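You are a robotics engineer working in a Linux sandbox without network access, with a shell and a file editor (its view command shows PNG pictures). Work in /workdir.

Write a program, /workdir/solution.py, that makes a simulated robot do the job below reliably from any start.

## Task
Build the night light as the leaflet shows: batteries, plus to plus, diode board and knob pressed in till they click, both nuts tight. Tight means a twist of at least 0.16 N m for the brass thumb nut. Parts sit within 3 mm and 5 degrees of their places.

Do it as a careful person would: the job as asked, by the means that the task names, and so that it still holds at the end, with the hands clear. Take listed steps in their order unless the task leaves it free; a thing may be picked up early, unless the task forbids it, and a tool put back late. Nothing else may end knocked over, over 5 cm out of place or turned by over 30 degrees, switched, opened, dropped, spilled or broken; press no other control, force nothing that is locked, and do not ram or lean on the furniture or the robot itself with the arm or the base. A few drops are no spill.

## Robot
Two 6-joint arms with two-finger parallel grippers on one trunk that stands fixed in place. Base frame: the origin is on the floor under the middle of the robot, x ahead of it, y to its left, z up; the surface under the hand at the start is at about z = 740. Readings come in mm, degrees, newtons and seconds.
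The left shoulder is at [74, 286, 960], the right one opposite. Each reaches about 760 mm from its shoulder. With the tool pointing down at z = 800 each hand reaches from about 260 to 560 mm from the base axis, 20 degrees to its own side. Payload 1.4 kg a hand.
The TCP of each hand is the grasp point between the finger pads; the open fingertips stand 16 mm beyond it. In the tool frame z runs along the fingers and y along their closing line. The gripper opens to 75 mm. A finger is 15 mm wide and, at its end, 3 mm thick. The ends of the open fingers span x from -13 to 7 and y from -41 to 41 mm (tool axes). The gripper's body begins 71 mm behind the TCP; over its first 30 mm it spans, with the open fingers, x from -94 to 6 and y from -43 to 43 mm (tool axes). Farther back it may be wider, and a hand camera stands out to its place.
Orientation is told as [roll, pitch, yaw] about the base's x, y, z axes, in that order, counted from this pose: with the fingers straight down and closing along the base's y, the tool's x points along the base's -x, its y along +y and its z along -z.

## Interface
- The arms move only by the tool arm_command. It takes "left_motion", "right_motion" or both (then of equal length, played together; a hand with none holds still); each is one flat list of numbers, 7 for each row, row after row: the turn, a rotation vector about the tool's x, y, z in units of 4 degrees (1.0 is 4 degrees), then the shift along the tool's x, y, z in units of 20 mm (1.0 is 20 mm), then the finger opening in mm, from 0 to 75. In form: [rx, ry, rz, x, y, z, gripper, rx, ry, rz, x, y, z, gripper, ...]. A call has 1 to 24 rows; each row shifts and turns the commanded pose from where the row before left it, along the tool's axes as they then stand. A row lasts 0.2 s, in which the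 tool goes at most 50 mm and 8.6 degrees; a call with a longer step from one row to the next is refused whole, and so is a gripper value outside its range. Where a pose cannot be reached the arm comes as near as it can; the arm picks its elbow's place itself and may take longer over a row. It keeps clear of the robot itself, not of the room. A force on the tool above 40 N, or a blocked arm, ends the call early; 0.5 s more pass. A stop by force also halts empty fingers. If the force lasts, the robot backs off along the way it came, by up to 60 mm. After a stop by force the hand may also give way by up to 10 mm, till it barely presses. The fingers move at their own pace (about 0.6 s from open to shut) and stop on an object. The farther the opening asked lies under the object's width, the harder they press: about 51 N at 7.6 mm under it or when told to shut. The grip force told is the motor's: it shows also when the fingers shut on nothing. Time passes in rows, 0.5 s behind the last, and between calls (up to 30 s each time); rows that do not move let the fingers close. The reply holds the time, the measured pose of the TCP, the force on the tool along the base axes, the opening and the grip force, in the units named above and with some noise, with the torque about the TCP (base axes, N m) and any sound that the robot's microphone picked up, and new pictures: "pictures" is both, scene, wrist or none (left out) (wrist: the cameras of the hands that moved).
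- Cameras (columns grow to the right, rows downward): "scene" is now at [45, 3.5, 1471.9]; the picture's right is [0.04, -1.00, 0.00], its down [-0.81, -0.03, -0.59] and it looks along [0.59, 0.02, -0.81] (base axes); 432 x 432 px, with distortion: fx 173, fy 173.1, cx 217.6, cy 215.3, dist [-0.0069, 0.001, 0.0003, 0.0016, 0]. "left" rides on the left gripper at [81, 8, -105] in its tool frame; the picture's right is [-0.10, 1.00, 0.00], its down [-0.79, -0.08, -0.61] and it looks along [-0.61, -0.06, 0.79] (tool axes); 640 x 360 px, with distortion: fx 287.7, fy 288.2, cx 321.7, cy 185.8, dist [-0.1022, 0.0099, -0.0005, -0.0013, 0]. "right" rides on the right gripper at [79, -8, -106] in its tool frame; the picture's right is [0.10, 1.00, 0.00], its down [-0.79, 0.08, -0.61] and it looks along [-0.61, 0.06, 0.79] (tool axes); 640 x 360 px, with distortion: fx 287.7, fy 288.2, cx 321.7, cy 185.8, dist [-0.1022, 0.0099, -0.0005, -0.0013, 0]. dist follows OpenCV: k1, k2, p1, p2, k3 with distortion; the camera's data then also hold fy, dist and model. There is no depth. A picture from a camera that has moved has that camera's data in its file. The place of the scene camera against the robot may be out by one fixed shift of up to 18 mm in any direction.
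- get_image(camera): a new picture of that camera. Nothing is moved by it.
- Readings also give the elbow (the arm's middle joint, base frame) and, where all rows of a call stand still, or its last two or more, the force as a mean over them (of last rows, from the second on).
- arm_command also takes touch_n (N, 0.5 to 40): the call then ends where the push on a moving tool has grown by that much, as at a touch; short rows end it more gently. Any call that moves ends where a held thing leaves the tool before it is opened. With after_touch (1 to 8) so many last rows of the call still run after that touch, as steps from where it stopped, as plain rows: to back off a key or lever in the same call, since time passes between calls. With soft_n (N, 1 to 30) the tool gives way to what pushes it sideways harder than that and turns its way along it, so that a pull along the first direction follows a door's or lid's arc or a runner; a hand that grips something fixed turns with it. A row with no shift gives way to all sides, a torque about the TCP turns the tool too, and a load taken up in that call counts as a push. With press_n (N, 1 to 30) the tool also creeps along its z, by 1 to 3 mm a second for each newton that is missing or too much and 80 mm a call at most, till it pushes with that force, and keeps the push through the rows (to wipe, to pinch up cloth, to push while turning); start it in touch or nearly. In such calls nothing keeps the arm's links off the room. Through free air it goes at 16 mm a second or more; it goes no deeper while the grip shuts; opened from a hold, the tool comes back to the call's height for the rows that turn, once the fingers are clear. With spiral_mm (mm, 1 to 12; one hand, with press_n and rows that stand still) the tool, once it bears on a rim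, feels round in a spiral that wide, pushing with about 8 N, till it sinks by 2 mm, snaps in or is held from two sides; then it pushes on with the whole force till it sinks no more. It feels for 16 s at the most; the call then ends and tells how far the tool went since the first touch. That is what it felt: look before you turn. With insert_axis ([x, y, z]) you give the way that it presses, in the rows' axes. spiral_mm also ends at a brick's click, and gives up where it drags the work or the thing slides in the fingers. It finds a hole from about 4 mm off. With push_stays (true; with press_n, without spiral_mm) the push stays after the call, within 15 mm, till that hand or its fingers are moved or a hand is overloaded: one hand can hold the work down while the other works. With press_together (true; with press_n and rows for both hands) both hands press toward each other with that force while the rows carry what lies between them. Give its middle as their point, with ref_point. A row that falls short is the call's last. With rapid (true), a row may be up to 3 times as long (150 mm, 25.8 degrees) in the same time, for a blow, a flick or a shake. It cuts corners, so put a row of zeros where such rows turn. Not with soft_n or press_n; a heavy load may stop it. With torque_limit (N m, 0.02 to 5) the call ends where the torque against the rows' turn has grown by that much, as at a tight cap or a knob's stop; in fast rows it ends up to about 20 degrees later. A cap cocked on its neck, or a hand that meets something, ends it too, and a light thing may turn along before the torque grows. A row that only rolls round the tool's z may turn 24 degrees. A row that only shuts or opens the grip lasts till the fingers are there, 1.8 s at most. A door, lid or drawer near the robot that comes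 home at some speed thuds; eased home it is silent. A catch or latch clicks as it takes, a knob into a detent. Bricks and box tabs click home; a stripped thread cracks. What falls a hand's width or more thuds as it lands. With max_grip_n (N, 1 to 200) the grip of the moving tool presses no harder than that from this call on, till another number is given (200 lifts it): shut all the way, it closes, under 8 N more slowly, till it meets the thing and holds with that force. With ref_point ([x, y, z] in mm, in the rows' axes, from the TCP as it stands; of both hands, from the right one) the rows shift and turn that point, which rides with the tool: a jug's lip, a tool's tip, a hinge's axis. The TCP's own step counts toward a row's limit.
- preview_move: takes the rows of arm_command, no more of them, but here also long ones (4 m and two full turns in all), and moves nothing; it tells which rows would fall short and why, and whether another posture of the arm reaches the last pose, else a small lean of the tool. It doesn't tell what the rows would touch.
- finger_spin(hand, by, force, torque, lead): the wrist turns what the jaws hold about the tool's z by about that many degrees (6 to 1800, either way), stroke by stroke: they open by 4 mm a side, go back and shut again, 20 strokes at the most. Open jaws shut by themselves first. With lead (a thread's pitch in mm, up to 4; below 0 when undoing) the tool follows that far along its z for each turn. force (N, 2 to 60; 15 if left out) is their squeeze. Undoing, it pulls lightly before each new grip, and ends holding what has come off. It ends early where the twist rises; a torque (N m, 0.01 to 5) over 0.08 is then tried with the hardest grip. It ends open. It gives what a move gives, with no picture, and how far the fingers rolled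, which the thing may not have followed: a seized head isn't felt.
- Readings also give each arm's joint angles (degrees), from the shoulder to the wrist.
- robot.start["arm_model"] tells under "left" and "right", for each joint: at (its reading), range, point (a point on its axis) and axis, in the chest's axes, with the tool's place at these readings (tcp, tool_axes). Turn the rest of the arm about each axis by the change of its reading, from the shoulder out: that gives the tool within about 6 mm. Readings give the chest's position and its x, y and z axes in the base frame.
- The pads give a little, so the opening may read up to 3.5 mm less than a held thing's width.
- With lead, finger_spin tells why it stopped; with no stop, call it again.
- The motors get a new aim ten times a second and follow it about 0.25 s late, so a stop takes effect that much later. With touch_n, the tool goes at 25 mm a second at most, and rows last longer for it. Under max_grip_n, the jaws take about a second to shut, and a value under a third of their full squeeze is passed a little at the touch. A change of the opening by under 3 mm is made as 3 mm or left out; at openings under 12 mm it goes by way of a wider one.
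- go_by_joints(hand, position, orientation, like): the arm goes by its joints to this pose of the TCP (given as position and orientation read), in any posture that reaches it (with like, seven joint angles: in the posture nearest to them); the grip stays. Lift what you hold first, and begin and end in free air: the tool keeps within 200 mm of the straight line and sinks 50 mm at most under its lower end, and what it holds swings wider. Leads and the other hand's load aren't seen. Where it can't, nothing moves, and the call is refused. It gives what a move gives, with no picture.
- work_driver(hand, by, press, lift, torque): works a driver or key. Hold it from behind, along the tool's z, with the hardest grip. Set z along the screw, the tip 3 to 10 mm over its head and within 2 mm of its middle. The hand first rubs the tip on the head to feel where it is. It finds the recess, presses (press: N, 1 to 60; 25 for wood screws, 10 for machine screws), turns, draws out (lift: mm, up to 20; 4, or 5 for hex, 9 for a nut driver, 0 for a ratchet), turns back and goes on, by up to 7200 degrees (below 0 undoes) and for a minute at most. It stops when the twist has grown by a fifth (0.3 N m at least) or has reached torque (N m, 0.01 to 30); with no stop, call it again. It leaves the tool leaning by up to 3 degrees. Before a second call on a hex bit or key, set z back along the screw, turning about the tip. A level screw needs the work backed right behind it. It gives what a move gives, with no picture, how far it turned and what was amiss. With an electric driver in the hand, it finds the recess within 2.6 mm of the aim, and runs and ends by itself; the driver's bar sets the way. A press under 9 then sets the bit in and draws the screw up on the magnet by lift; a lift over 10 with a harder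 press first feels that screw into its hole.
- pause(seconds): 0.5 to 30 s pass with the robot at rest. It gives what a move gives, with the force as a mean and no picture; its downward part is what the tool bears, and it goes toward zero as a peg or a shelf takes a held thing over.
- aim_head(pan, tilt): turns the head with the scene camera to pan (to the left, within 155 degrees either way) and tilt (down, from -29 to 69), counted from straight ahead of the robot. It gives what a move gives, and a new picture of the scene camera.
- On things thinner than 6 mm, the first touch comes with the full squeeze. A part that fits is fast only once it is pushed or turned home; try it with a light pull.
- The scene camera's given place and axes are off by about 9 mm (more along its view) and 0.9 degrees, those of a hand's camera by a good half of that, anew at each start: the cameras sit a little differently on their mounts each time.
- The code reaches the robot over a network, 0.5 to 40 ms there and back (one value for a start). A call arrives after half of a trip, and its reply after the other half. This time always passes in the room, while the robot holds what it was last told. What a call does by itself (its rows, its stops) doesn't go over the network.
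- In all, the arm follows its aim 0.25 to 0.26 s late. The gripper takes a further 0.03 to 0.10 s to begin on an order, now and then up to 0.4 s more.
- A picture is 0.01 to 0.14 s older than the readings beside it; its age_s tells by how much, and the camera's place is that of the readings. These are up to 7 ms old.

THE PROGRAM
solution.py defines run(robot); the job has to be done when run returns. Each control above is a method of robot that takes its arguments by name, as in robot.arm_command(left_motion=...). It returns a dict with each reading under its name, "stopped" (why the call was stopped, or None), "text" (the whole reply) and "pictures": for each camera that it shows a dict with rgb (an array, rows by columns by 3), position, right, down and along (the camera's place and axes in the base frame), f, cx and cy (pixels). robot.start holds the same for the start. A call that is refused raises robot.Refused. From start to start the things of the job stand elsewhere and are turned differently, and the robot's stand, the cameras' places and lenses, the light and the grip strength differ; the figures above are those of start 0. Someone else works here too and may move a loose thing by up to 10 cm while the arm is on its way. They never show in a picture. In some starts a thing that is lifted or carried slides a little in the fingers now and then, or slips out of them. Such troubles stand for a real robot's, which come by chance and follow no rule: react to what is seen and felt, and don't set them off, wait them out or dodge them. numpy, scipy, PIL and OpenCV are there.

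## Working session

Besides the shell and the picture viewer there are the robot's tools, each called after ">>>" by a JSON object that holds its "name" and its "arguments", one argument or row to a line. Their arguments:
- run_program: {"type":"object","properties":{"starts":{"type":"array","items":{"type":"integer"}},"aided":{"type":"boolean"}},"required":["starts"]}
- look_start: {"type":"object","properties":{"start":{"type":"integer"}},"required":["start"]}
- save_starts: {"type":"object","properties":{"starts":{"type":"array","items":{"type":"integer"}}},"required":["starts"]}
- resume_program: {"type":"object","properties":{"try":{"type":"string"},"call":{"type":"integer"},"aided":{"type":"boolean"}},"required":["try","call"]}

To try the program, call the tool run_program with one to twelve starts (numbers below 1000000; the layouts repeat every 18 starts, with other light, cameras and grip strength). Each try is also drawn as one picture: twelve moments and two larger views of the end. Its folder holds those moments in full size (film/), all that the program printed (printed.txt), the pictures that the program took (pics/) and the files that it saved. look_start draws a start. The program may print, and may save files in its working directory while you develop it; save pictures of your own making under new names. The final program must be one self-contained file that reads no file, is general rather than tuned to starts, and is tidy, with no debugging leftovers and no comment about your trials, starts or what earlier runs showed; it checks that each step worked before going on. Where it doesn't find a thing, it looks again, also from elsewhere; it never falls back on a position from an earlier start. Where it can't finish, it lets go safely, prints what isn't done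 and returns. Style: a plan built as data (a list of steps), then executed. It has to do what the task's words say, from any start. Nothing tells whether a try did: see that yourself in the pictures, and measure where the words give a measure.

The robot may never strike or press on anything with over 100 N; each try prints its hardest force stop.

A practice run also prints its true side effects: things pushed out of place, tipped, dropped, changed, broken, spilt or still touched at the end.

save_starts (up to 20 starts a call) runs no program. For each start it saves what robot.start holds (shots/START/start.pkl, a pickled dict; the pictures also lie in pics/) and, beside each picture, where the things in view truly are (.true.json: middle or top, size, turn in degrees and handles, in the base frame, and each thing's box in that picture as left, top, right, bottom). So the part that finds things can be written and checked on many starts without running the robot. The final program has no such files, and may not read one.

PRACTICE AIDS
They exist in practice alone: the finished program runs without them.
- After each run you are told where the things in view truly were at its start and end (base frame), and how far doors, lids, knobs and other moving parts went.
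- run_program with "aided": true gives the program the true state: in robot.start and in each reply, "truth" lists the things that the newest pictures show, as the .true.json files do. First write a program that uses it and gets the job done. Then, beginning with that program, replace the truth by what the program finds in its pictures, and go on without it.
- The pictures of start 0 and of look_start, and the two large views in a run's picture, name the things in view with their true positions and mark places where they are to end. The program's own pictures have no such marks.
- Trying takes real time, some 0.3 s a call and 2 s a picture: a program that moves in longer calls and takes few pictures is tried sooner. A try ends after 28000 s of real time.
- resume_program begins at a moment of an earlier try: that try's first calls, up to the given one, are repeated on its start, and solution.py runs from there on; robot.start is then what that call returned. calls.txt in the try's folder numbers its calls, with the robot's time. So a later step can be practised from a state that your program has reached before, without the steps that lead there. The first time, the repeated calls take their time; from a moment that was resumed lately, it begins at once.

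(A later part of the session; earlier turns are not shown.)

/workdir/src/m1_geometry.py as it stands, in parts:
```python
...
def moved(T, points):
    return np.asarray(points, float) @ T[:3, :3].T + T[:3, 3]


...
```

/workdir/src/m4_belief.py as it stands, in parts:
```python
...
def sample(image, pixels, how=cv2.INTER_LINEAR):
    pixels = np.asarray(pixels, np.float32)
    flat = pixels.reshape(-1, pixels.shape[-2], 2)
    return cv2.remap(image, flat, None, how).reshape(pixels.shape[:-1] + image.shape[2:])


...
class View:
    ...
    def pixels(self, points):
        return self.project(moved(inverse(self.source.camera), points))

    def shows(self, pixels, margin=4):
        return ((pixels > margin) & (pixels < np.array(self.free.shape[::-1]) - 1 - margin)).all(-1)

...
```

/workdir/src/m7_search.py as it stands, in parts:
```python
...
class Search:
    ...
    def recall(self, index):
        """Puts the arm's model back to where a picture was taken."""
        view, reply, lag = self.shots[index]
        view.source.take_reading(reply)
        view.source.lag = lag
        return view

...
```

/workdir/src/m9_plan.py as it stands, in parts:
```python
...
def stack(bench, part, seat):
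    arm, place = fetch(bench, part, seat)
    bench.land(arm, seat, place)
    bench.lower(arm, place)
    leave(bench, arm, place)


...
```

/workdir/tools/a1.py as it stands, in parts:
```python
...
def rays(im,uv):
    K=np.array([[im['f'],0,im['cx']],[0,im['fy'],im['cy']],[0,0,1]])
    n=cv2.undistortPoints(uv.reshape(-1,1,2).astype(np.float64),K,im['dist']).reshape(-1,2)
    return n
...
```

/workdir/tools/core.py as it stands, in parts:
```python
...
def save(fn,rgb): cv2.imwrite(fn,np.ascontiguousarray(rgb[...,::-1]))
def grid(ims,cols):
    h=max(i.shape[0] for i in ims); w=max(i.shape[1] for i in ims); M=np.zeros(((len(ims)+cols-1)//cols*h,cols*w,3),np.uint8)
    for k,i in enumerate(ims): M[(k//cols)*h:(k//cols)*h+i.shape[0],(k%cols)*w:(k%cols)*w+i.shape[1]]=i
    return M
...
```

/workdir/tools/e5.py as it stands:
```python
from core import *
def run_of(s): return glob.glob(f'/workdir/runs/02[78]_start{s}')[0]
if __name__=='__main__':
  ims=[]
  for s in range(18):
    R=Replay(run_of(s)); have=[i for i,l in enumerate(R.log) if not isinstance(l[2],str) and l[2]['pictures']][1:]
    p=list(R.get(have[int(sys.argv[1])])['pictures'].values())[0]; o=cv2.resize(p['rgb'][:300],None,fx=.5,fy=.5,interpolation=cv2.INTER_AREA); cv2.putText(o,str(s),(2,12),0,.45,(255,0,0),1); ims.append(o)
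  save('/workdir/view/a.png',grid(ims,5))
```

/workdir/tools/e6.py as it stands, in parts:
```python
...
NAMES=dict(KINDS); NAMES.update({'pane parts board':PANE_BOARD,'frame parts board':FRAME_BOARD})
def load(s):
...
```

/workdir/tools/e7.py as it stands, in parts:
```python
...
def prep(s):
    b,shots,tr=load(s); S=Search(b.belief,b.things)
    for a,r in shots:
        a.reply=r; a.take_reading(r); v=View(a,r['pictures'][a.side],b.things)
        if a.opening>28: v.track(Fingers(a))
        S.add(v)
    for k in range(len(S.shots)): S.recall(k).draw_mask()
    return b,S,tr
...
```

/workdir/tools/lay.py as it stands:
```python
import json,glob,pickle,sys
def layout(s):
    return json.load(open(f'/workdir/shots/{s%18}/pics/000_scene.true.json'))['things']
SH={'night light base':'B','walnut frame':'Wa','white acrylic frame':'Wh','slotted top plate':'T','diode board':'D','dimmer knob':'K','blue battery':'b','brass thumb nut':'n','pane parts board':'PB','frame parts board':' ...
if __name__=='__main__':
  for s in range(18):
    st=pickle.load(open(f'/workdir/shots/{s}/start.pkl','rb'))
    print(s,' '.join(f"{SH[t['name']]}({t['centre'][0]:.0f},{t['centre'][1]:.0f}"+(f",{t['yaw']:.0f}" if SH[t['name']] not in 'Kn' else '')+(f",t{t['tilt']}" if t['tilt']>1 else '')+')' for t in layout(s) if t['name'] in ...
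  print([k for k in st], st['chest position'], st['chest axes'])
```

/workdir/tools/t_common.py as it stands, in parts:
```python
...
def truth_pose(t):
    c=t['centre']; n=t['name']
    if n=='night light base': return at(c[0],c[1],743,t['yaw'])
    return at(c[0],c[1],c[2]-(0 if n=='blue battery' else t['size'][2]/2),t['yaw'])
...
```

```bash
cd /workdir; cat src/z_debug.py; cat tools/mk.sh tools/t_common.py tools/t5.py tools/t8.py tools/t9.py tools/e7.py tools/e9.py
```

```text
# ---- development only
import pickle as _pickle, traceback as _tb, re as _re, sys as _sys
np.set_printoptions(precision=2, suppress=True, linewidth=200)
_notes = open('notes.txt', 'w')
def note(*a): print(*a, file=_notes, flush=True)
_FULL = {'base': 'night light base', 'white frame': 'white acrylic frame', 'top plate': 'slotted top plate', 'knob': 'dimmer knob', 'battery': 'blue battery', 'nut': 'brass thumb nut', 'orange pane': 'orange acrylic pane', 'green pane': 'green acrylic pane', 'blue pane': 'blue acrylic pane'}
def truth(b, a, part):
    if not b.robot.truth: return ''
    if not a.reply.get('pictures'): a.play([a.command], picture=True)
    T = b.robot.truth
    c = [t for t in T if t['name'] == _FULL.get(part.name, part.name)]; B = b.robot.true_base
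    if not c or B is None: return ''
    t = min(c, key=lambda t: np.linalg.norm(np.array(t['centre']) - part.position))
    return f"TRUE {moved(inverse(at(*B['centre'][:2], 743, B['yaw'])), t['centre'])} yaw {wrapped(t['yaw'] - B['yaw'])} tilt {t['tilt']} base {B['centre']} {B['yaw']}"
def sounds(a): return [l for l in a.reply['text'].split('\n') if not _re.match(r'(left|right|time|chest|head)', l)]
def snapshot(b, name):
    arms = [{k: v for k, v in a.__dict__.items() if k not in ('robot', 'belief', 'reply', 'load', 'heard')} for a in b.arms]
    things = [(t.local, t.known, None if t.holder is None else (b.things + b.arms).index(t.holder)) for t in b.things]
    for a in arms: a['grasp'] = a['grasp'] and a['grasp'].__dict__
    _pickle.dump((b.belief.P, arms, things, {k: v for k, v in b.__dict__.items() if k in ('edge',)}), open(f'snap{b.robot.n + b.robot.first}.pkl', 'wb')); note('SNAP', b.robot.n + b.robot.first, name, max(a.reply['time_s'] for a in b.arms))
def restore(robot, path):
    P, arms, things, rest = _pickle.load(open(path, 'rb')); robot.first = int(path.split('snap')[-1][:-4]); st = robot.start
    robot.start = dict(st, pictures={s: dict(position=[0, 0, 0], right=[1, 0, 0], down=[0, 1, 0], along=[0, 0, 1]) for s in ('left', 'right')}); b = Bench(robot); b.belief.P[:] = P; b.__dict__.update(rest)
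    for a, d in zip(b.arms, arms):
        a.__dict__.update(d); a.reply = dict(st, pictures={})
        if a.grasp: g = Grasp((0, 0, 0), 0, 0, 0); g.__dict__.update(a.grasp); a.grasp = g
    for t, (l, k, h) in zip(b.things, things):
        t.local, t.known, t.holder = l, k, None if h is None else (b.things + b.arms)[h]
        if t.holder in b.arms: t.holder.load = t
        if t.holder is b.base and t.kind in LAYERS: t.known = False
    b.base.kind = STAGES[sum(t.holder is b.base and t.kind in LAYERS for t in b.things)]
    return b
class Recorder:
    def __init__(s, robot):
        s._r, s.start, s.Refused, s.log, s.truth, s.n, s.first, s.true_base = robot, robot.start, robot.Refused, [], [], 0, 0, None
        s._note('start', {}, robot.start)
    def _note(s, name, kw, r):
        c = {k: v for k, v in r.items() if k != 'pictures'}
        c['pictures'] = {k: dict(p, rgb=cv2.imencode('.png', p['rgb'], [cv2.IMWRITE_PNG_COMPRESSION, 1])[1].tobytes()) for k, p in (r.get('pictures') or {}).items()}
        s.log.append((name, kw, c)); s.n = len(s.log) - 1
        if r.get('truth'):
            s.truth = r['truth']; s.true_base = ([t for t in s.truth if t['name'] == 'night light base'] or [s.true_base])[0]
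    def __getattr__(s, name):
        def call(**kw):
            try: r = getattr(s._r, name)(**kw)
            except s.Refused as e:
                s.log.append((name, kw, str(e))); s.n += 1; raise
            s._note(name, kw, r); return r
        return call
_run = run
def run(robot):
    rec = Recorder(robot)
    try: _run(rec)
    except Exception: note(_tb.format_exc()); print('EXC', _tb.format_exc()[-300:])
    finally: _pickle.dump(rec.log, open('log.pkl', 'wb'))
#!/bin/bash
# mk.sh test.py start  -> test build
cd /workdir; (cat src/m[1-9]*.py tools/t_common.py; python3 -c "
import sys; sys.path.insert(0,'tools')
from lay import layout
print('LAYS=',{s:[{k:t[k] for k in ('name','centre','size','yaw','tilt')} for t in layout(s)] for s in ($2,)})"; echo "def my_layout(robot):
    B=[t for t in robot.start['truth'] if t['name']=='night light base'][0]['centre']
    return min(LAYS.values(),key=lambda l:np.abs(np.array(l[0]['centre'])-B).sum())"; cat $1 src/z_debug.py) > solution.py; python3 -m py_compile solution.py


# ---- test helpers (aided)
NAMES={'night light base':BASE,'walnut frame':WALNUT_FRAME,'white acrylic frame':WHITE_FRAME,'slotted top plate':TOP,'diode board':DIODE,'dimmer knob':KNOB,'blue battery':BATTERY,'brass thumb nut':NUT,'orange acrylic pane':ORANGE_PANE,'green acrylic pane':GREEN_PANE,'blue acrylic pane':BLUE_PANE,
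 'pane parts board':PANE_BOARD,'frame parts board':FRAME_BOARD}
def truth_pose(t):
    c=t['centre']; n=t['name']
    if n=='night light base': return at(c[0],c[1],743,t['yaw'])
    return at(c[0],c[1],c[2]-(0 if n=='blue battery' else t['size'][2]/2),t['yaw'])
def setup(robot,lay):
    b=Bench(robot)
    for t in lay:
        if t['name'] in NAMES:
            x=[x for x in b.all_of(NAMES[t['name']]) if not x.known][0]; T=truth_pose(t); tl=t.get('tilt',0) if x.kind is not BATTERY else 0
            if tl>8 and 'frame' in x.name:
                fb=[u for u in lay if u['name']=='frame parts board'][0]; T=at(*t['centre'],t['yaw']); s=np.sign((np.array(fb['centre'])-T[:3,3])@T[:3,1]); T=T@rx(s*tl)@at(z=-5); tl=3
            x.put(T,[1.5,1.5,.7,.3+tl,.3+tl,1] if x.kind is not BASE else [1,1,.3,.05,.05,.5])
    b.edge=b.all_of(PANE_BOARD)[0].position[0]-188 if b.all_of(PANE_BOARD)[0].known else 315
    b.all_of(WALL)[0].put(at(b.edge+440,0,740),np.zeros(6))
    return b
def calibrate(b,a):
    for k,(dist,turn) in enumerate(((280,0),(220,70),(200,-70),(170,-20))):
        T=b.gaze(a,b.base.position,dist,turn)
        if T is None: continue
        b.travel(a,T,picture=True,grip=75 if k!=1 else 32); v=b.view(a)
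        if k<3: v.track(Fingers(a)); v.draw_mask()
        v.track(b.base)
    print(a.side,a.errors[:19])
import os
def attempt(b,f,*a):
    note('==',f.__name__,getattr(a[0],'name',''))
    try: f(b,*a)
    except Trouble as e:
        note('TROUBLE',e); print('TROUBLE',e); raise
    snapshot(b,f.__name__)
def pane(b,part,seat):
    arm,place=fetch(b,part,seat); b.land(arm,seat,place); b.lower(arm,place); leave(b,arm,place)
def run(robot):
    st=int(os.getcwd().split('start')[-1]); b=setup(robot,my_layout(robot)); L,R=b.arms
    for a in b.arms: a.parked=True
    L.anchor(); R.anchor()
    try:
        if st in (17,71):
            b.park(L); calibrate(b,R); b.arms=[R]; bs=b.all_of(BATTERY)
            attempt(b,click_in,bs[1],seat_of_battery(11.5)); attempt(b,click_in,bs[0],seat_of_battery(-11.5))
        elif st in (35,53):
            calibrate(b,L); calibrate(b,R)
            attempt(b,stack,b.all_of(WALNUT_FRAME)[0],seat_of_layer(0,(0,180))); attempt(b,stack,b.all_of(WHITE_FRAME)[0],seat_of_layer(1,(0,180)))
            attempt(b,stack,b.all_of(TOP)[0],seat_of_layer(2,(0,),SHAFT_TOP))
            attempt(b,pane,b.all_of(ORANGE_PANE)[0],seat_of_pane(-16))
        else:
            calibrate(b,R); b.arms=[R]; goal=at(320,0,743,-90); m=b.carry(b.base,lambda:goal[None]); b.lay_down(m.arm,goal); note(truth(b,L,b.base),to_twist(b.base.pose))
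    except Trouble as e: note('END',e)
def run(robot):
    b=restore(robot,'/workdir/runs/025_start53/snap189.pkl'); arm=b.arms[1]; nut=[n for n in b.all_of(NUT) if n.holder is arm][0]; arm.load=None
    place=at(104,0,44.55); lo,hi=140,305
    def axis(): return b.base.pose@place
    def tool(yaw,h): return axis()@at(0,0,h+4.5,yaw)@DOWN@pose(-TIP)
    def stroke(a,z,h,force,step=8,**o):
        path=np.array([joints_for(arm.sign,tool(y,h)) for y in np.linspace(a,z,int(abs(z-a)/step)+2)[1:]])
        ex=np.array([arm.bearing(q,axis()[:3,3],-UP*force) for q in path])
        t=arm.reply['time_s']; y0=yaw_of(inverse(axis())@arm.pose@DOWN)
        try: arm.follow(path,extra=ex,learn=False,picture=force>0,**o)
        except Trouble as e: note('T',e)
        if force: note(f' stroke {a:.0f}->{z:.0f} {o} dt {arm.reply["time_s"]-t:.1f}',to_twist(inverse(axis())@arm.pose@DOWN),'lag',(arm.command-arm.motors)[5].round(1),arm.reply[arm.side+'_ft_force'],arm.reply[arm.side+'_torque'],arm.opening,truth(b,arm,nut)[:44],sounds(arm))
    h=2.5
    for n,tl in enumerate([.16,.16,.16,.16,.16,.16,.25,.35,.5,None,None]):
        arm.shut(200)
        stroke(hi,lo,h-.3,1,step=16 if n<5 else 6,**(dict(torque_limit=tl) if tl else {}),rapid=n<5)
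        h=max(h-(hi-lo)/360,0)
        y=yaw_of(inverse(axis())@arm.pose@DOWN)%360
        if arm.adrift: arm.robot.arm_command(right_motion=[0,0,0,0,0,0,42.]*2); arm.grip=42; arm.anchor()
        else: arm.play([arm.resting()]*2,grip=42)
        stroke(y,hi,h,0,step=22,rapid=True)
OUTLOOKS = [(230, 430, 25, 75), (400, 480, 90, 32), (400, 400, 10, 8), (460, 300, 90, 8), (460, 300, -90, 8), (380, 110, -90, 8), (380, 120, -15, 8), (230, 130, -20, 8)]
def run(robot):
    b=Bench(robot)
    for a in b.arms:
        for x,y,yaw,op in OUTLOOKS:
            b.travel(a,at(x,a.sign*y,950,a.sign*yaw)@DOWN,grip=op,picture=True)
    b.park(b.arms[1]); robot.get_image(camera='scene')
from e6 import *
def note(*a): print(*a)
import core; core.note=note
def prep(s):
    b,shots,tr=load(s); S=Search(b.belief,b.things)
    for a,r in shots:
        a.reply=r; a.take_reading(r); v=View(a,r['pictures'][a.side],b.things)
        if a.opening>28: v.track(Fingers(a))
        S.add(v)
    for k in range(len(S.shots)): S.recall(k).draw_mask()
    return b,S,tr
def err(t,tr):
    c=moved(t.pose,(t.kind.low+t.kind.high)/2); u=min([u for u in tr if NAMES[u['name']] is t.kind],key=lambda u:np.linalg.norm(c-u['centre']))
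    return c-u['centre'],wrapped(yaw_of(t.pose)-u['yaw']),tilt_of(t.pose),u['tilt']
if __name__=='__main__':
  for s in map(int,sys.argv[1:]):
    b,S,tr=prep(s)
    for t,turns in zip(b.things[:3],((0,180),(0,90,180,270),(0,90))):
        t0=time.time(); G=S.guesses(t.kind,740,3); t1=time.time()
        o,T,tally=S.choose(t,[(T@rz(k),(50,50,.1,.05,.05,10),i) for T,i in G for k in turns]); S.suppose(t,*o)
        print(s,t.name,'%.1f %.1f'%(t1-t0,time.time()-t1),tally,err(t,tr))
from e7 import *
for s in map(int,sys.argv[1:]):
    f=open(f'/workdir/fits/log{s}.txt','w'); core.note=lambda *a:print(*a,file=f,flush=True)
    t0=time.time(); b,S,tr=prep(s); line=''
    for t in b.things[:-1]:
        if not S.find(t): line+=f' | {t.name} MISSING {S.tally}'; continue
        e=err(t,tr); yaw=0 if t.kind.spins==2 else e[1] if t.kind in (BASE,TOP,BATTERY,PANE_BOARD,*PANES) else wrapped(2*e[1])/2
        sh=S.tally[0]/S.tally.sum()
        if np.linalg.norm(e[0])>4.5 or abs(yaw)>3 or (abs(e[2]-e[3])>3 and t.kind is not BATTERY) or sh<.75: line+=f' | {t.name} {sh:.2f} {e[0].round(0)} yaw {yaw:.0f} tilt {e[2]:.0f}/{e[3]}'
    print(s,'%.0fs'%(time.time()-t0),line,flush=True)
```

```bash
cd /workdir; cat tools/e6.py tools/core.py | head -120; for s in 5 6 14; do echo == $s; grep -n "found" fits/log$s.txt | tail -4; done; tail -32 fits/log6.txt | cut -c1-170
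```

```text
from e5 import *
from lay import layout
NAMES=dict(KINDS); NAMES.update({'pane parts board':PANE_BOARD,'frame parts board':FRAME_BOARD})
def load(s):
    R=Replay(run_of(s)); b=Bench(R); shots=[]; T={}
    for i,l in enumerate(R.log):
        if i and not isinstance(l[2],str) and l[2]['pictures'] and l[0]=='arm_command':
            r=R.get(i); shots.append(([a for a in b.arms if a.side in r['pictures']][0],r))
    tr=[]
    for l in R.log:
        for t in (l[2].get('truth') or []) if not isinstance(l[2],str) else []:
            if t['name'] in NAMES and not any(u['name']==t['name'] and u['centre']==t['centre'] for u in tr): tr.append(t)
    return b,shots,tr
if __name__=='__main__':
  for s in map(int,sys.argv[1:]):
    b,shots,tr=load(s)
    for kind,level in ((BASE,740),(PANE_BOARD,740),(FRAME_BOARD,740),(TOP,752),(WALNUT_FRAME,750),(WHITE_FRAME,750),(DIODE,744),(BATTERY,744),(NUT,744),(KNOB,744)):
        t0=time.time(); C=[]
        for k,(a,r) in enumerate(shots):
            a.take_reading(r); v=View(a,r['pictures'][a.side],b.things)
            C+=[(sc,k,T) for sc,T in sightings(v,kind,level)]
        C.sort(key=lambda c:-c[0]); P=np.array([t['centre'][:2] for t in tr if NAMES[t['name']] is kind])
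        print(s,kind.name,'%.1fs'%(time.time()-t0),len(C),' '.join('%.2f%s'%(sc,'+' if np.linalg.norm(P-T[:2,3],axis=1).min()<45 else '-') for sc,k,T in C[:12]))
import glob,pickle,sys,time,json
sys.path.insert(0,'/workdir/tools')
for _f in sorted(glob.glob('/workdir/src/m[0-9]*.py')): exec(compile(open(_f).read(),_f,'exec'))
np.set_printoptions(precision=2,suppress=True,linewidth=200)
def save(fn,rgb): cv2.imwrite(fn,np.ascontiguousarray(rgb[...,::-1]))
def grid(ims,cols):
    h=max(i.shape[0] for i in ims); w=max(i.shape[1] for i in ims); M=np.zeros(((len(ims)+cols-1)//cols*h,cols*w,3),np.uint8)
    for k,i in enumerate(ims): M[(k//cols)*h:(k//cols)*h+i.shape[0],(k%cols)*w:(k%cols)*w+i.shape[1]]=i
    return M
def overlay(v,things,s=2,crop=None,size=None):
    o=cv2.resize(v.rgb,None,fx=s,fy=s,interpolation=cv2.INTER_CUBIC); U=[]
    for t in things:
        rel=inverse(v.source.camera)@t.pose; e=v.visible_edges(t,rel)
        if len(e)==0: continue
        px,n=v.outline(e,rel,0); tg,st=v.snap(px,n,e[:,9:],2); ok=(st>1.5)&(abs(((tg-px)*n).sum(1))<.8); U.append(px)
        for u,k in zip(px,ok): cv2.circle(o,(int((u[0]+.5)*s),int((u[1]+.5)*s)),1 if s>1.6 else 0,(0,255,0) if k else (255,0,0),-1)
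    if size and U:
        c=(np.concatenate(U).min(0)+np.concatenate(U).max(0))/2*s; x0=int(np.clip(c[0]-size[0]/2,0,o.shape[1]-size[0])); y0=int(np.clip(c[1]-size[1]/2,0,o.shape[0]-size[1])); o=o[y0:y0+size[1],x0:x0+size[0]]
    if crop: o=o[int(crop[1]*s):int(crop[3]*s),int(crop[0]*s):int(crop[2]*s)]
    return np.ascontiguousarray(o)
KINDS={'night light base':BASE,'walnut frame':WALNUT_FRAME,'white acrylic frame':WHITE_FRAME,'slotted top plate':TOP,'diode board':DIODE,'dimmer knob':KNOB,'blue battery':BATTERY,'brass thumb nut':NUT,'orange acrylic pane':ORANGE_PANE,'green acrylic pane':GREEN_PANE,'blue acrylic pane':BLUE_PANE}
def truth_pose(t):
    c=t['centre']; n=t['name']
    if n=='night light base': return at(c[0],c[1],743,t['yaw'])
    return at(c[0],c[1],c[2]-(0 if n=='blue battery' else t['size'][2]/2),t['yaw'])
class EndOfLog(BaseException): pass
class Replay:
    class Refused(Exception): pass
    def __init__(s,d,stop=None):
        s.log=pickle.load(open(d+'/log.pkl','rb')); s.n=0; s.stop=stop; s.start=s.get(0)
    def get(s,i):
        r=s.log[i][2]
        if isinstance(r,str): raise s.Refused(r)
        return dict(r,pictures={k:dict(p,rgb=cv2.imdecode(np.frombuffer(p['rgb'],np.uint8),1)) for k,p in r['pictures'].items()})
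    def __getattr__(s,name):
        def call(**kw):
            s.n+=1
            if s.n>=len(s.log) or (s.stop and s.n>s.stop): raise EndOfLog()
            if s.log[s.n][0]!=name: print('DIVERGED',s.n,name,s.log[s.n][0]); raise EndOfLog()
            return s.get(s.n)
        return call
def replay_to(d,stop,hook=None):
    """run the run's own solution.py against its log up to a call; returns its globals and the locals of its frames"""
    d=glob.glob('/workdir/runs/'+d+'*')[0]; G={'__name__':'sol'}; src=open(d+'/solution.py').read().split('# ---- development only')[0]; exec(compile(src,'sol','exec'),G)
    if hook: hook(G)
    R=Replay(d,stop); import io,contextlib; loc={}
    try:
        with contextlib.redirect_stdout(io.StringIO()): G['run'](R)
    except EndOfLog:
        tb=sys.exc_info()[2]
        while tb:
            for k,v in tb.tb_frame.f_locals.items(): loc.setdefault(k,v)
            tb=tb.tb_next
    return G,loc,R
def free_fit(v,thing,sig=(3,3,3,2,2,2)):
    """pose in camera, from this picture alone"""
    B=v.source.belief; P=B.P.copy(); thing.belief.P[thing.slot,thing.slot]+=np.diag(np.array(sig,float)**2); f=v.fit(thing); B.P[:]=P; return f
class Cam:
    def __init__(s,d): s.lens=d['lens']; s.camera=inverse(d['rel'])
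def mkview(d):
    v=View(Cam(d),d['im'],[]); v.free=np.unpackbits(d['free']).reshape(360,640); return v
def rect(v,T,z,xr,yr,s):
    X,Y=np.meshgrid(np.arange(xr[0],xr[1],1/s),np.arange(yr[1],yr[0],-1/s)); P=moved(T,np.stack([X,Y,X*0+z],-1)); px=v.pixels(P)
    o=sample(v.rgb,px,cv2.INTER_CUBIC).astype(np.float32); o[sample(v.free,px)==0]=np.nan; return o
def ticks(o,xr,yr,s,d=10):
    o=np.ascontiguousarray(o)
    for x in range(int(xr[0]),int(xr[1]),d): p=int((x-xr[0])*s); cv2.line(o,(p,0),(p,6),(255,0,0)); cv2.putText(o,str(x),(p-10,16),0,.35,(255,255,0))
    for y in range(int(yr[0]),int(yr[1]),d): p=int((yr[1]-y)*s); cv2.line(o,(0,p),(6,p),(255,0,0)); cv2.putText(o,str(y),(8,p+4),0,.35,(255,255,0))
    return o
== 5
56:  found battery True [ 305.51 -109.46  752.94   -0.08    0.    176.44] [405.  60.]
61:  found nut True [ 237.38 -167.83  739.89   -0.01    0.26    0.01] [411.   2.]
66:  found nut True [ 379.99 -301.81  740.01    9.35   -4.85    0.17] [498.75   8.  ]
72:  found knob True [377.73 -12.76 746.21  -6.04  -0.77  -1.34] [200.   7.]
== 6
56:  found battery True [ 336.75 -270.66  747.02   -0.21   -0.23  -83.14] [373.  44.]
61:  found nut True [ 664.67 -421.91  739.97   -0.02   -0.02   -0.01] [159.   5.]
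66:  found nut True [ 658.99 -334.94  739.11   -4.61   -5.09    0.09] [164.35  12.  ]
71:  found knob True [ 551.68 -147.17  739.83    0.02   12.19   -0.01] [287.85  55.  ]
== 14
125:  found battery True [ 307.59   -0.28  745.73    1.81    0.27 -175.58] [313.5 119. ]
134:  found nut True [ 322.26 -302.33  739.99    0.01   -0.09    0.  ] [437.  18.]
163:  found nut True [ 391.63 -172.17  745.56   -2.52   -5.61   -0.12] [325.85 164.  ]
168:  found knob True [ 388.56 -102.95  745.99    1.02   -0.46   -0.06] [420.  70.]
  found blue pane True [ 598.46 -228.37  746.28   -0.07   -0.07  -90.27] [390.  12.]
      try [ 354. -424.  740.    0.    0.   76.] -> [ 354.01 -424.41  743.38   -4.7    -6.05   75.89] [808.  17.]
      try [ 354. -424.  740.    0.    0.   76.] -> [ 354.01 -424.41  743.39   -4.7    -6.05   75.89] [808.  17.]
      try [ 353.39 -424.41  740.      0.      0.     76.1 ] -> [ 352.56 -425.11  740.29   -0.55   -1.06   75.7 ] [678. 150.]
      try [ 353.39 -424.41  740.      0.      0.     76.1 ] -> [ 354.24 -424.91  741.09   -4.17   -5.56   75.88] [807.  18.]
      try [ 353.98 -424.42  743.72   -4.48   -5.66   75.91] -> [ 353.86 -424.33  743.72   -4.73   -6.04   75.88] [808.  17.]
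  found diode board True [ 353.86 -424.33  743.72   -4.73   -6.04   75.88] [808.  17.]
      try [ 406.   -172.    752.99    0.      0.     20.  ] -> [ 404.67 -173.11  752.86    0.01   -0.3    21.84] [462.  20.]
      try [ 406.   -172.    752.99    0.      0.     20.  ] -> [ 404.67 -173.11  752.86    0.01   -0.29   21.83] [462.  20.]
      try [ 404.67 -173.11  752.99    0.      0.     21.84] -> [ 404.6  -173.2   752.98    0.01   -0.05   21.83] [465.  21.]
      try [ 404.67 -173.11  752.99    0.      0.     21.84] -> [ 404.62 -173.18  752.96    0.04   -0.21   21.84] [465.  21.]
  found battery True [ 404.6  -173.2   752.98    0.01   -0.05   21.83] [465.  21.]
      try [ 338. -270.  747.    0.    0.  -90.] -> [ 335.97 -269.76  746.12    1.11    0.32  -83.5 ] [312. 106.]
      try [ 338. -270.  747.    0.    0.  -90.] -> [ 335.97 -269.77  746.11    1.12    0.32  -83.5 ] [312. 106.]
      try [ 335.97 -269.76  747.      0.      0.    -83.49] -> [ 336.74 -270.61  747.01   -0.04   -0.05  -83.15] [372.  44.]
      try [ 335.97 -269.76  747.      0.      0.    -83.49] -> [ 336.75 -270.66  747.02   -0.21   -0.23  -83.14] [373.  44.]
  found battery True [ 336.75 -270.66  747.02   -0.21   -0.23  -83.14] [373.  44.]
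      try [ 662. -422.  740.    0.    0.    0.] -> [ 665.49 -422.46  739.2    -1.42   -1.51   -0.03] [161.   5.]
      try [ 662. -422.  740.    0.    0.    0.] -> [ 665.49 -422.46  739.19   -1.44   -1.54   -0.03] [161.   5.]
      try [ 665.3  -422.28  740.      0.      0.     -0.01] -> [ 664.67 -421.91  739.97   -0.02   -0.02   -0.01] [159.   5.]
      try [ 665.3  -422.28  740.      0.      0.     -0.01] -> [ 664.82 -422.    739.9    -0.43   -0.41   -0.01] [159.   6.]
  found nut True [ 664.67 -421.91  739.97   -0.02   -0.02   -0.01] [159.   5.]
      try [ 654. -332.  740.    0.    0.    0.] -> [ 658.99 -334.94  739.11   -4.61   -5.09    0.09] [173.  12.]
      try [ 654. -332.  740.    0.    0.    0.] -> [ 659.   -334.95  739.1    -4.67   -5.11    0.09] [173.  12.]
      try [ 658.37 -334.38  740.      0.      0.      0.3 ] -> [ 657.83 -333.88  739.97   -0.04   -0.03    0.3 ] [166.  26.]
      try [ 658.37 -334.38  740.      0.      0.      0.3 ] -> [ 657.91 -334.1   739.91   -0.92   -0.72    0.3 ] [170.  21.]
  found nut True [ 658.99 -334.94  739.11   -4.61   -5.09    0.09] [164.35  12.  ]
      try [ 548. -148.  740.    0.    0.    0.] -> [ 551.69 -147.16  739.8     0.04   12.13   -0.01] [302.  56.]
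      try [ 548. -148.  740.    0.    0.    0.] -> [ 551.68 -147.17  739.83    0.02   12.19   -0.01] [303.  55.]
      try [ 553.16 -147.17  740.      0.      0.     -0.01] -> [ 552.15 -147.57  740.      0.06    0.01   -0.01] [277.  76.]
      try [ 553.16 -147.17  740.      0.      0.     -0.01] -> [ 552.24 -147.56  740.08    0.67    0.39   -0.01] [294.  75.]
  found knob True [ 551.68 -147.17  739.83    0.02   12.19   -0.01] [287.85  55.  ]
```

```bash
cd /workdir; cat tools/t6.py
```

```text
def run(robot):
    b=restore(robot,'/workdir/runs/022_start53/snap108.pkl'); nut=b.all_of(NUT)[0]; seat=seat_of_nut(104)
    arm,place=fetch(b,nut,seat); place=at(104,0,44.55)
    def axis(): return b.base.pose@place
    def tool(yaw,h): return axis()@at(0,0,h+4.5,yaw)@DOWN@pose(-TIP)
    ys=np.arange(0,720,5); good=arm.room(np.array([tool(y,0) for y in ys]),25)>8
    runs=[list(g) for k,g in itertools.groupby(range(len(ys)),key=lambda i:good[i]) if k]; best=max(runs,key=len); lo,hi=ys[best[0]],ys[best[-1]]; note('range',lo,hi)
    p2=inverse(b.base.pose)@tool(hi,0)@nut.local; p2=at(104,0,44.55,yaw_of(p2))
    def stroke(a,z,h,force,step=8,**o):
        path=np.array([joints_for(arm.sign,tool(y,h)) for y in np.linspace(a,z,int(abs(z-a)/step)+2)[1:]])
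        ex=np.array([arm.bearing(q,axis()[:3,3],-UP*force) for q in path])
        t=arm.reply['time_s']; arm.follow(path,extra=ex,learn=False,picture=force>0,**o)
        if force: note(f' stroke {a:.0f}->{z:.0f} dt {arm.reply["time_s"]-t:.1f}',to_twist(inverse(axis())@arm.pose@DOWN),'lag',(arm.command-arm.motors)[5].round(1),arm.reply[arm.side+'_ft_force'],arm.reply[arm.side+'_torque'],arm.opening,truth(b,arm,nut),sounds(arm))
    def proof():
        stroke(hi,lo,6,2.5,step=12,rapid=True)
        z=arm.pose[2,3]; arm.play([arm.resting()+arm.bearing(arm.joints,axis()[:3,3],UP*3.5)-arm.friction*(0,1,0,0,0,0)]*3,picture=True); note(' pull',arm.pose[2,3]-z,arm.reply[arm.side+'_ft_force'],truth(b,arm,nut)[:40])
        if arm.pose[2,3]-z<3: return True
        stroke(lo,hi,16,0,step=12,rapid=True)
    b.land(arm,seat,p2,proof); snapshot(b,'landed'); arm.load=None
    h=6.5
    for n,f in enumerate([20]*15+[30,40,200]):
        h=max(h-(hi-lo)/360,0)
        arm.play([arm.resting()]*2,grip=42)
        stroke(lo,hi,h,0,step=22,rapid=True)
        arm.shut(f); note(' shut',n,arm.opening,arm.reply[arm.side+'_grip_force'],arm.reply['time_s'],b.robot.n)
        if n==8: snapshot(b,'near')
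        stroke(hi,lo,h-.3,1,step=16,rapid=True)
    arm.play([arm.resting()]*2,grip=42)
```

```bash
cd /workdir; cat tools/lay.py; cat > tools/g1.py <<'E'
from e6 import *
for s in range(18):
    b,shots,tr=load(s); fr=[];rear=[]
    for t in tr:
        k=NAMES[t['name']]; c=moved(truth_pose(t),np.array(list(itertools.product(*np.array([k.low,k.high]).T)))); fr.append((c[:,0].min().round(),t['name'][:6])); rear.append((c[:,0].max().round(),t['name'][:6]))
    L=layout(s); pb=[t for t in tr if t['name']=='pane parts board'][0]
    print(s,pb['centre'][0]-188,sorted(fr)[:2],sorted(rear)[-1],[(t['name'][:14],t['centre'],t['size']) for t in L if t['name'] not in NAMES])
E
python3 tools/g1.py | sed 's/np.float64//g' | cut -c1-330; grep -h "press" runs/02[0-3]*/notes.txt | cut -c1-150 | head -24
```

```text
import json,glob,pickle,sys
def layout(s):
    return json.load(open(f'/workdir/shots/{s%18}/pics/000_scene.true.json'))['things']
SH={'night light base':'B','walnut frame':'Wa','white acrylic frame':'Wh','slotted top plate':'T','diode board':'D','dimmer knob':'K','blue battery':'b','brass thumb nut':'n','pane parts board':'PB','frame parts board':'FB'}
if __name__=='__main__':
  for s in range(18):
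    st=pickle.load(open(f'/workdir/shots/{s}/start.pkl','rb'))
    print(s,' '.join(f"{SH[t['name']]}({t['centre'][0]:.0f},{t['centre'][1]:.0f}"+(f",{t['yaw']:.0f}" if SH[t['name']] not in 'Kn' else '')+(f",t{t['tilt']}" if t['tilt']>1 else '')+')' for t in layout(s) if t['name'] in SH))
  print([k for k in st], st['chest position'], st['chest axes'])
0 315.0 [((301.0), 'walnut'), ((308.0), 'diode ')] ((679.0), 'brass ') []
1 265.0 [((253.0), 'night '), ((258.0), 'diode ')] ((600.0), 'frame ') []
2 165.0 [((168.0), 'diode '), ((170.0), 'walnut')] ((528.0), 'brass ') [('night light le', [659.0, 34.0, 873.0], [420.0, 193.0, 265.0])]
3 315.0 [((326.0), 'brass '), ((349.0), 'night ')] ((665.0), 'white ') []
4 258.0 [((280.0), 'night '), ((291.0), 'walnut')] ((589.0), 'white ') []
5 215.0 [((221.0), 'brass '), ((230.0), 'diode ')] ((598.0), 'white ') [('night light le', [674.0, 116.0, 873.0], [420.0, 193.0, 265.0])]
6 315.0 [((317.0), 'walnut'), ((322.0), 'diode ')] ((680.0), 'brass ') []
7 315.0 [((318.0), 'brass '), ((330.0), 'brass ')] ((695.0), 'white ') []
8 165.0 [((175.0), 'night '), ((183.0), 'walnut')] ((529.0), 'brass ') [('night light le', [628.0, -1.0, 873.0], [420.0, 193.0, 265.0])]
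9 265.0 [((276.0), 'brass '), ((290.0), 'diode ')] ((632.0), 'white ') [('night light le', [731.0, -55.0, 873.0], [420.0, 193.0, 265.0])]
10 315.0 [((318.0), 'diode '), ((354.0), 'dimmer')] ((648.0), 'frame ') []
11 315.0 [((286.0), 'blue b'), ((322.0), 'brass ')] ((651.0), 'frame ') []
12 215.0 [((217.0), 'walnut'), ((219.0), 'brass ')] ((560.0), 'brass ') [('night light le', [663.0, 45.0, 873.0], [420.0, 193.0, 265.0])]
13 315.0 [((307.0), 'diode '), ((358.0), 'blue b')] ((660.0), 'brass ') []
14 215.0 [((224.0), 'diode '), ((259.0), 'walnut')] ((549.0), 'night ') [('night light le', [703.0, 215.0, 873.0], [420.0, 193.0, 265.0])]
15 265.0 [((278.0), 'diode '), ((279.0), 'walnut')] ((630.0), 'brass ') []
16 315.0 [((324.0), 'walnut'), ((331.0), 'night ')] ((685.0), 'white ') []
17 228.0 [((219.0), 'brass '), ((228.0), 'brass ')] ((559.0), 'frame ') []
    press 4 [-2.0, -1.5, 3.3] [436.37 -37.59 785.48] []
    press 8 [-0.9, 0.0, 6.3] [436.22 -37.96 779.51] ['heard: snap']
  pressed [1.2  0.23 1.67] TRUE [-62.14  11.31  26.  ] yaw 1.0 tilt 2 base [366.0, -11.0, 769.0] 167.0
    press 4 [-1.7, -0.2, 3.5] [435.46 -38.31 786.26] []
    press 8 [-2.7, 0.3, 6.0] [435.39 -38.19 779.73] ['heard: snap']
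  pressed [-0.3   0.39 -0.15] TRUE [-62.14  11.31  26.  ] yaw 0.0 tilt 2 base [366.0, -11.0, 769.0] 167.0
    press 4 [-3.9, -1.9, 2.4] [410.35 -10.1  790.11] []
    press 8 [-1.7, -1.3, 5.2] [409.47 -10.12 787.9 ] []
    press 12 [-1.5, -0.4, 8.9] [408.19 -10.72 782.76] ['heard: snap']
  pressed [0.92 0.48 0.78] TRUE [-62.06 -11.25  26.  ] yaw 1.0 tilt 5 base [366.0, -11.0, 769.0] 167.0
```

```bash
cd /workdir; cat > tools/g2.py <<'E'
from e7 import *
ims=[]
for s in range(18):
    b,S,tr=prep(s); xs=np.arange(120,400,2.); P=np.stack(np.meshgrid(xs,np.arange(-400,400,10.),[740.],indexing='ij'),-1)[:,:,0]; num=0;den=0
    for k in range(len(S.shots)):
        v=S.recall(k); px=v.pixels(P); ok=v.shows(px)&(sample(v.free,px)>0); c=sample(v.smooth,px); d=np.linalg.norm(c[4:]-c[:-4],axis=2); ok=ok[4:]&ok[:-4]
        num=num+(ok*np.minimum(d,25)).sum(1); den=den+ok.sum(1)
        if k==7 and s%3==2: ims.append(v.rgb)
    sc=num/(den+20); pb=[t for t in tr if t['name']=='pane parts board'][0]
    fr=[]
    for t in tr:
        k=NAMES[t['name']]; c=moved(truth_pose(t),np.array(list(itertools.product(*np.array([k.low,k.high]).T)))); fr.append((c[:,0].min().round(),t['centre'][0]))
    print(s,pb['centre'][0]-188,'edge',xs[2+sc.argmax()],sc.max().round(1),np.sort(sc[abs(np.arange(len(sc))-sc.argmax())>10])[-1].round(1),'front',np.min(fr,0))
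save('/tmp/a.png',grid([cv2.resize(i,None,fx=.7,fy=.7) for i in ims],3))
E
python3 tools/g2.py
```

```text
0 315.0 edge 302.0 13.8 12.7 front [301. 339.]
1 265.0 edge 330.0 14.0 13.0 front [253. 304.]
2 165.0 edge 194.0 18.4 14.6 front [168. 213.]
3 315.0 edge 296.0 16.5 16.3 front [326. 340.]
4 258.0 edge 232.0 14.0 13.0 front [280. 326.]
5 215.0 edge 198.0 13.8 13.5 front [221. 237.]
6 315.0 edge 378.0 14.5 14.2 front [317. 337.]
7 315.0 edge 280.0 16.3 12.4 front [318. 334.]
8 165.0 edge 192.0 16.9 13.9 front [175. 197.]
9 265.0 edge 236.0 18.4 14.9 front [276. 290.]
10 315.0 edge 280.0 16.2 15.6 front [318. 366.]
11 315.0 edge 288.0 19.1 14.4 front [286. 298.]
12 215.0 edge 174.0 16.8 13.7 front [217. 234.]
13 315.0 edge 296.0 20.0 15.4 front [307. 347.]
14 215.0 edge 190.0 15.1 12.8 front [224. 264.]
15 265.0 edge 230.0 14.8 13.2 front [278. 321.]
16 315.0 edge 294.0 19.7 15.4 front [324. 367.]
17 228.0 edge 192.0 17.3 13.3 front [219. 233.]
```

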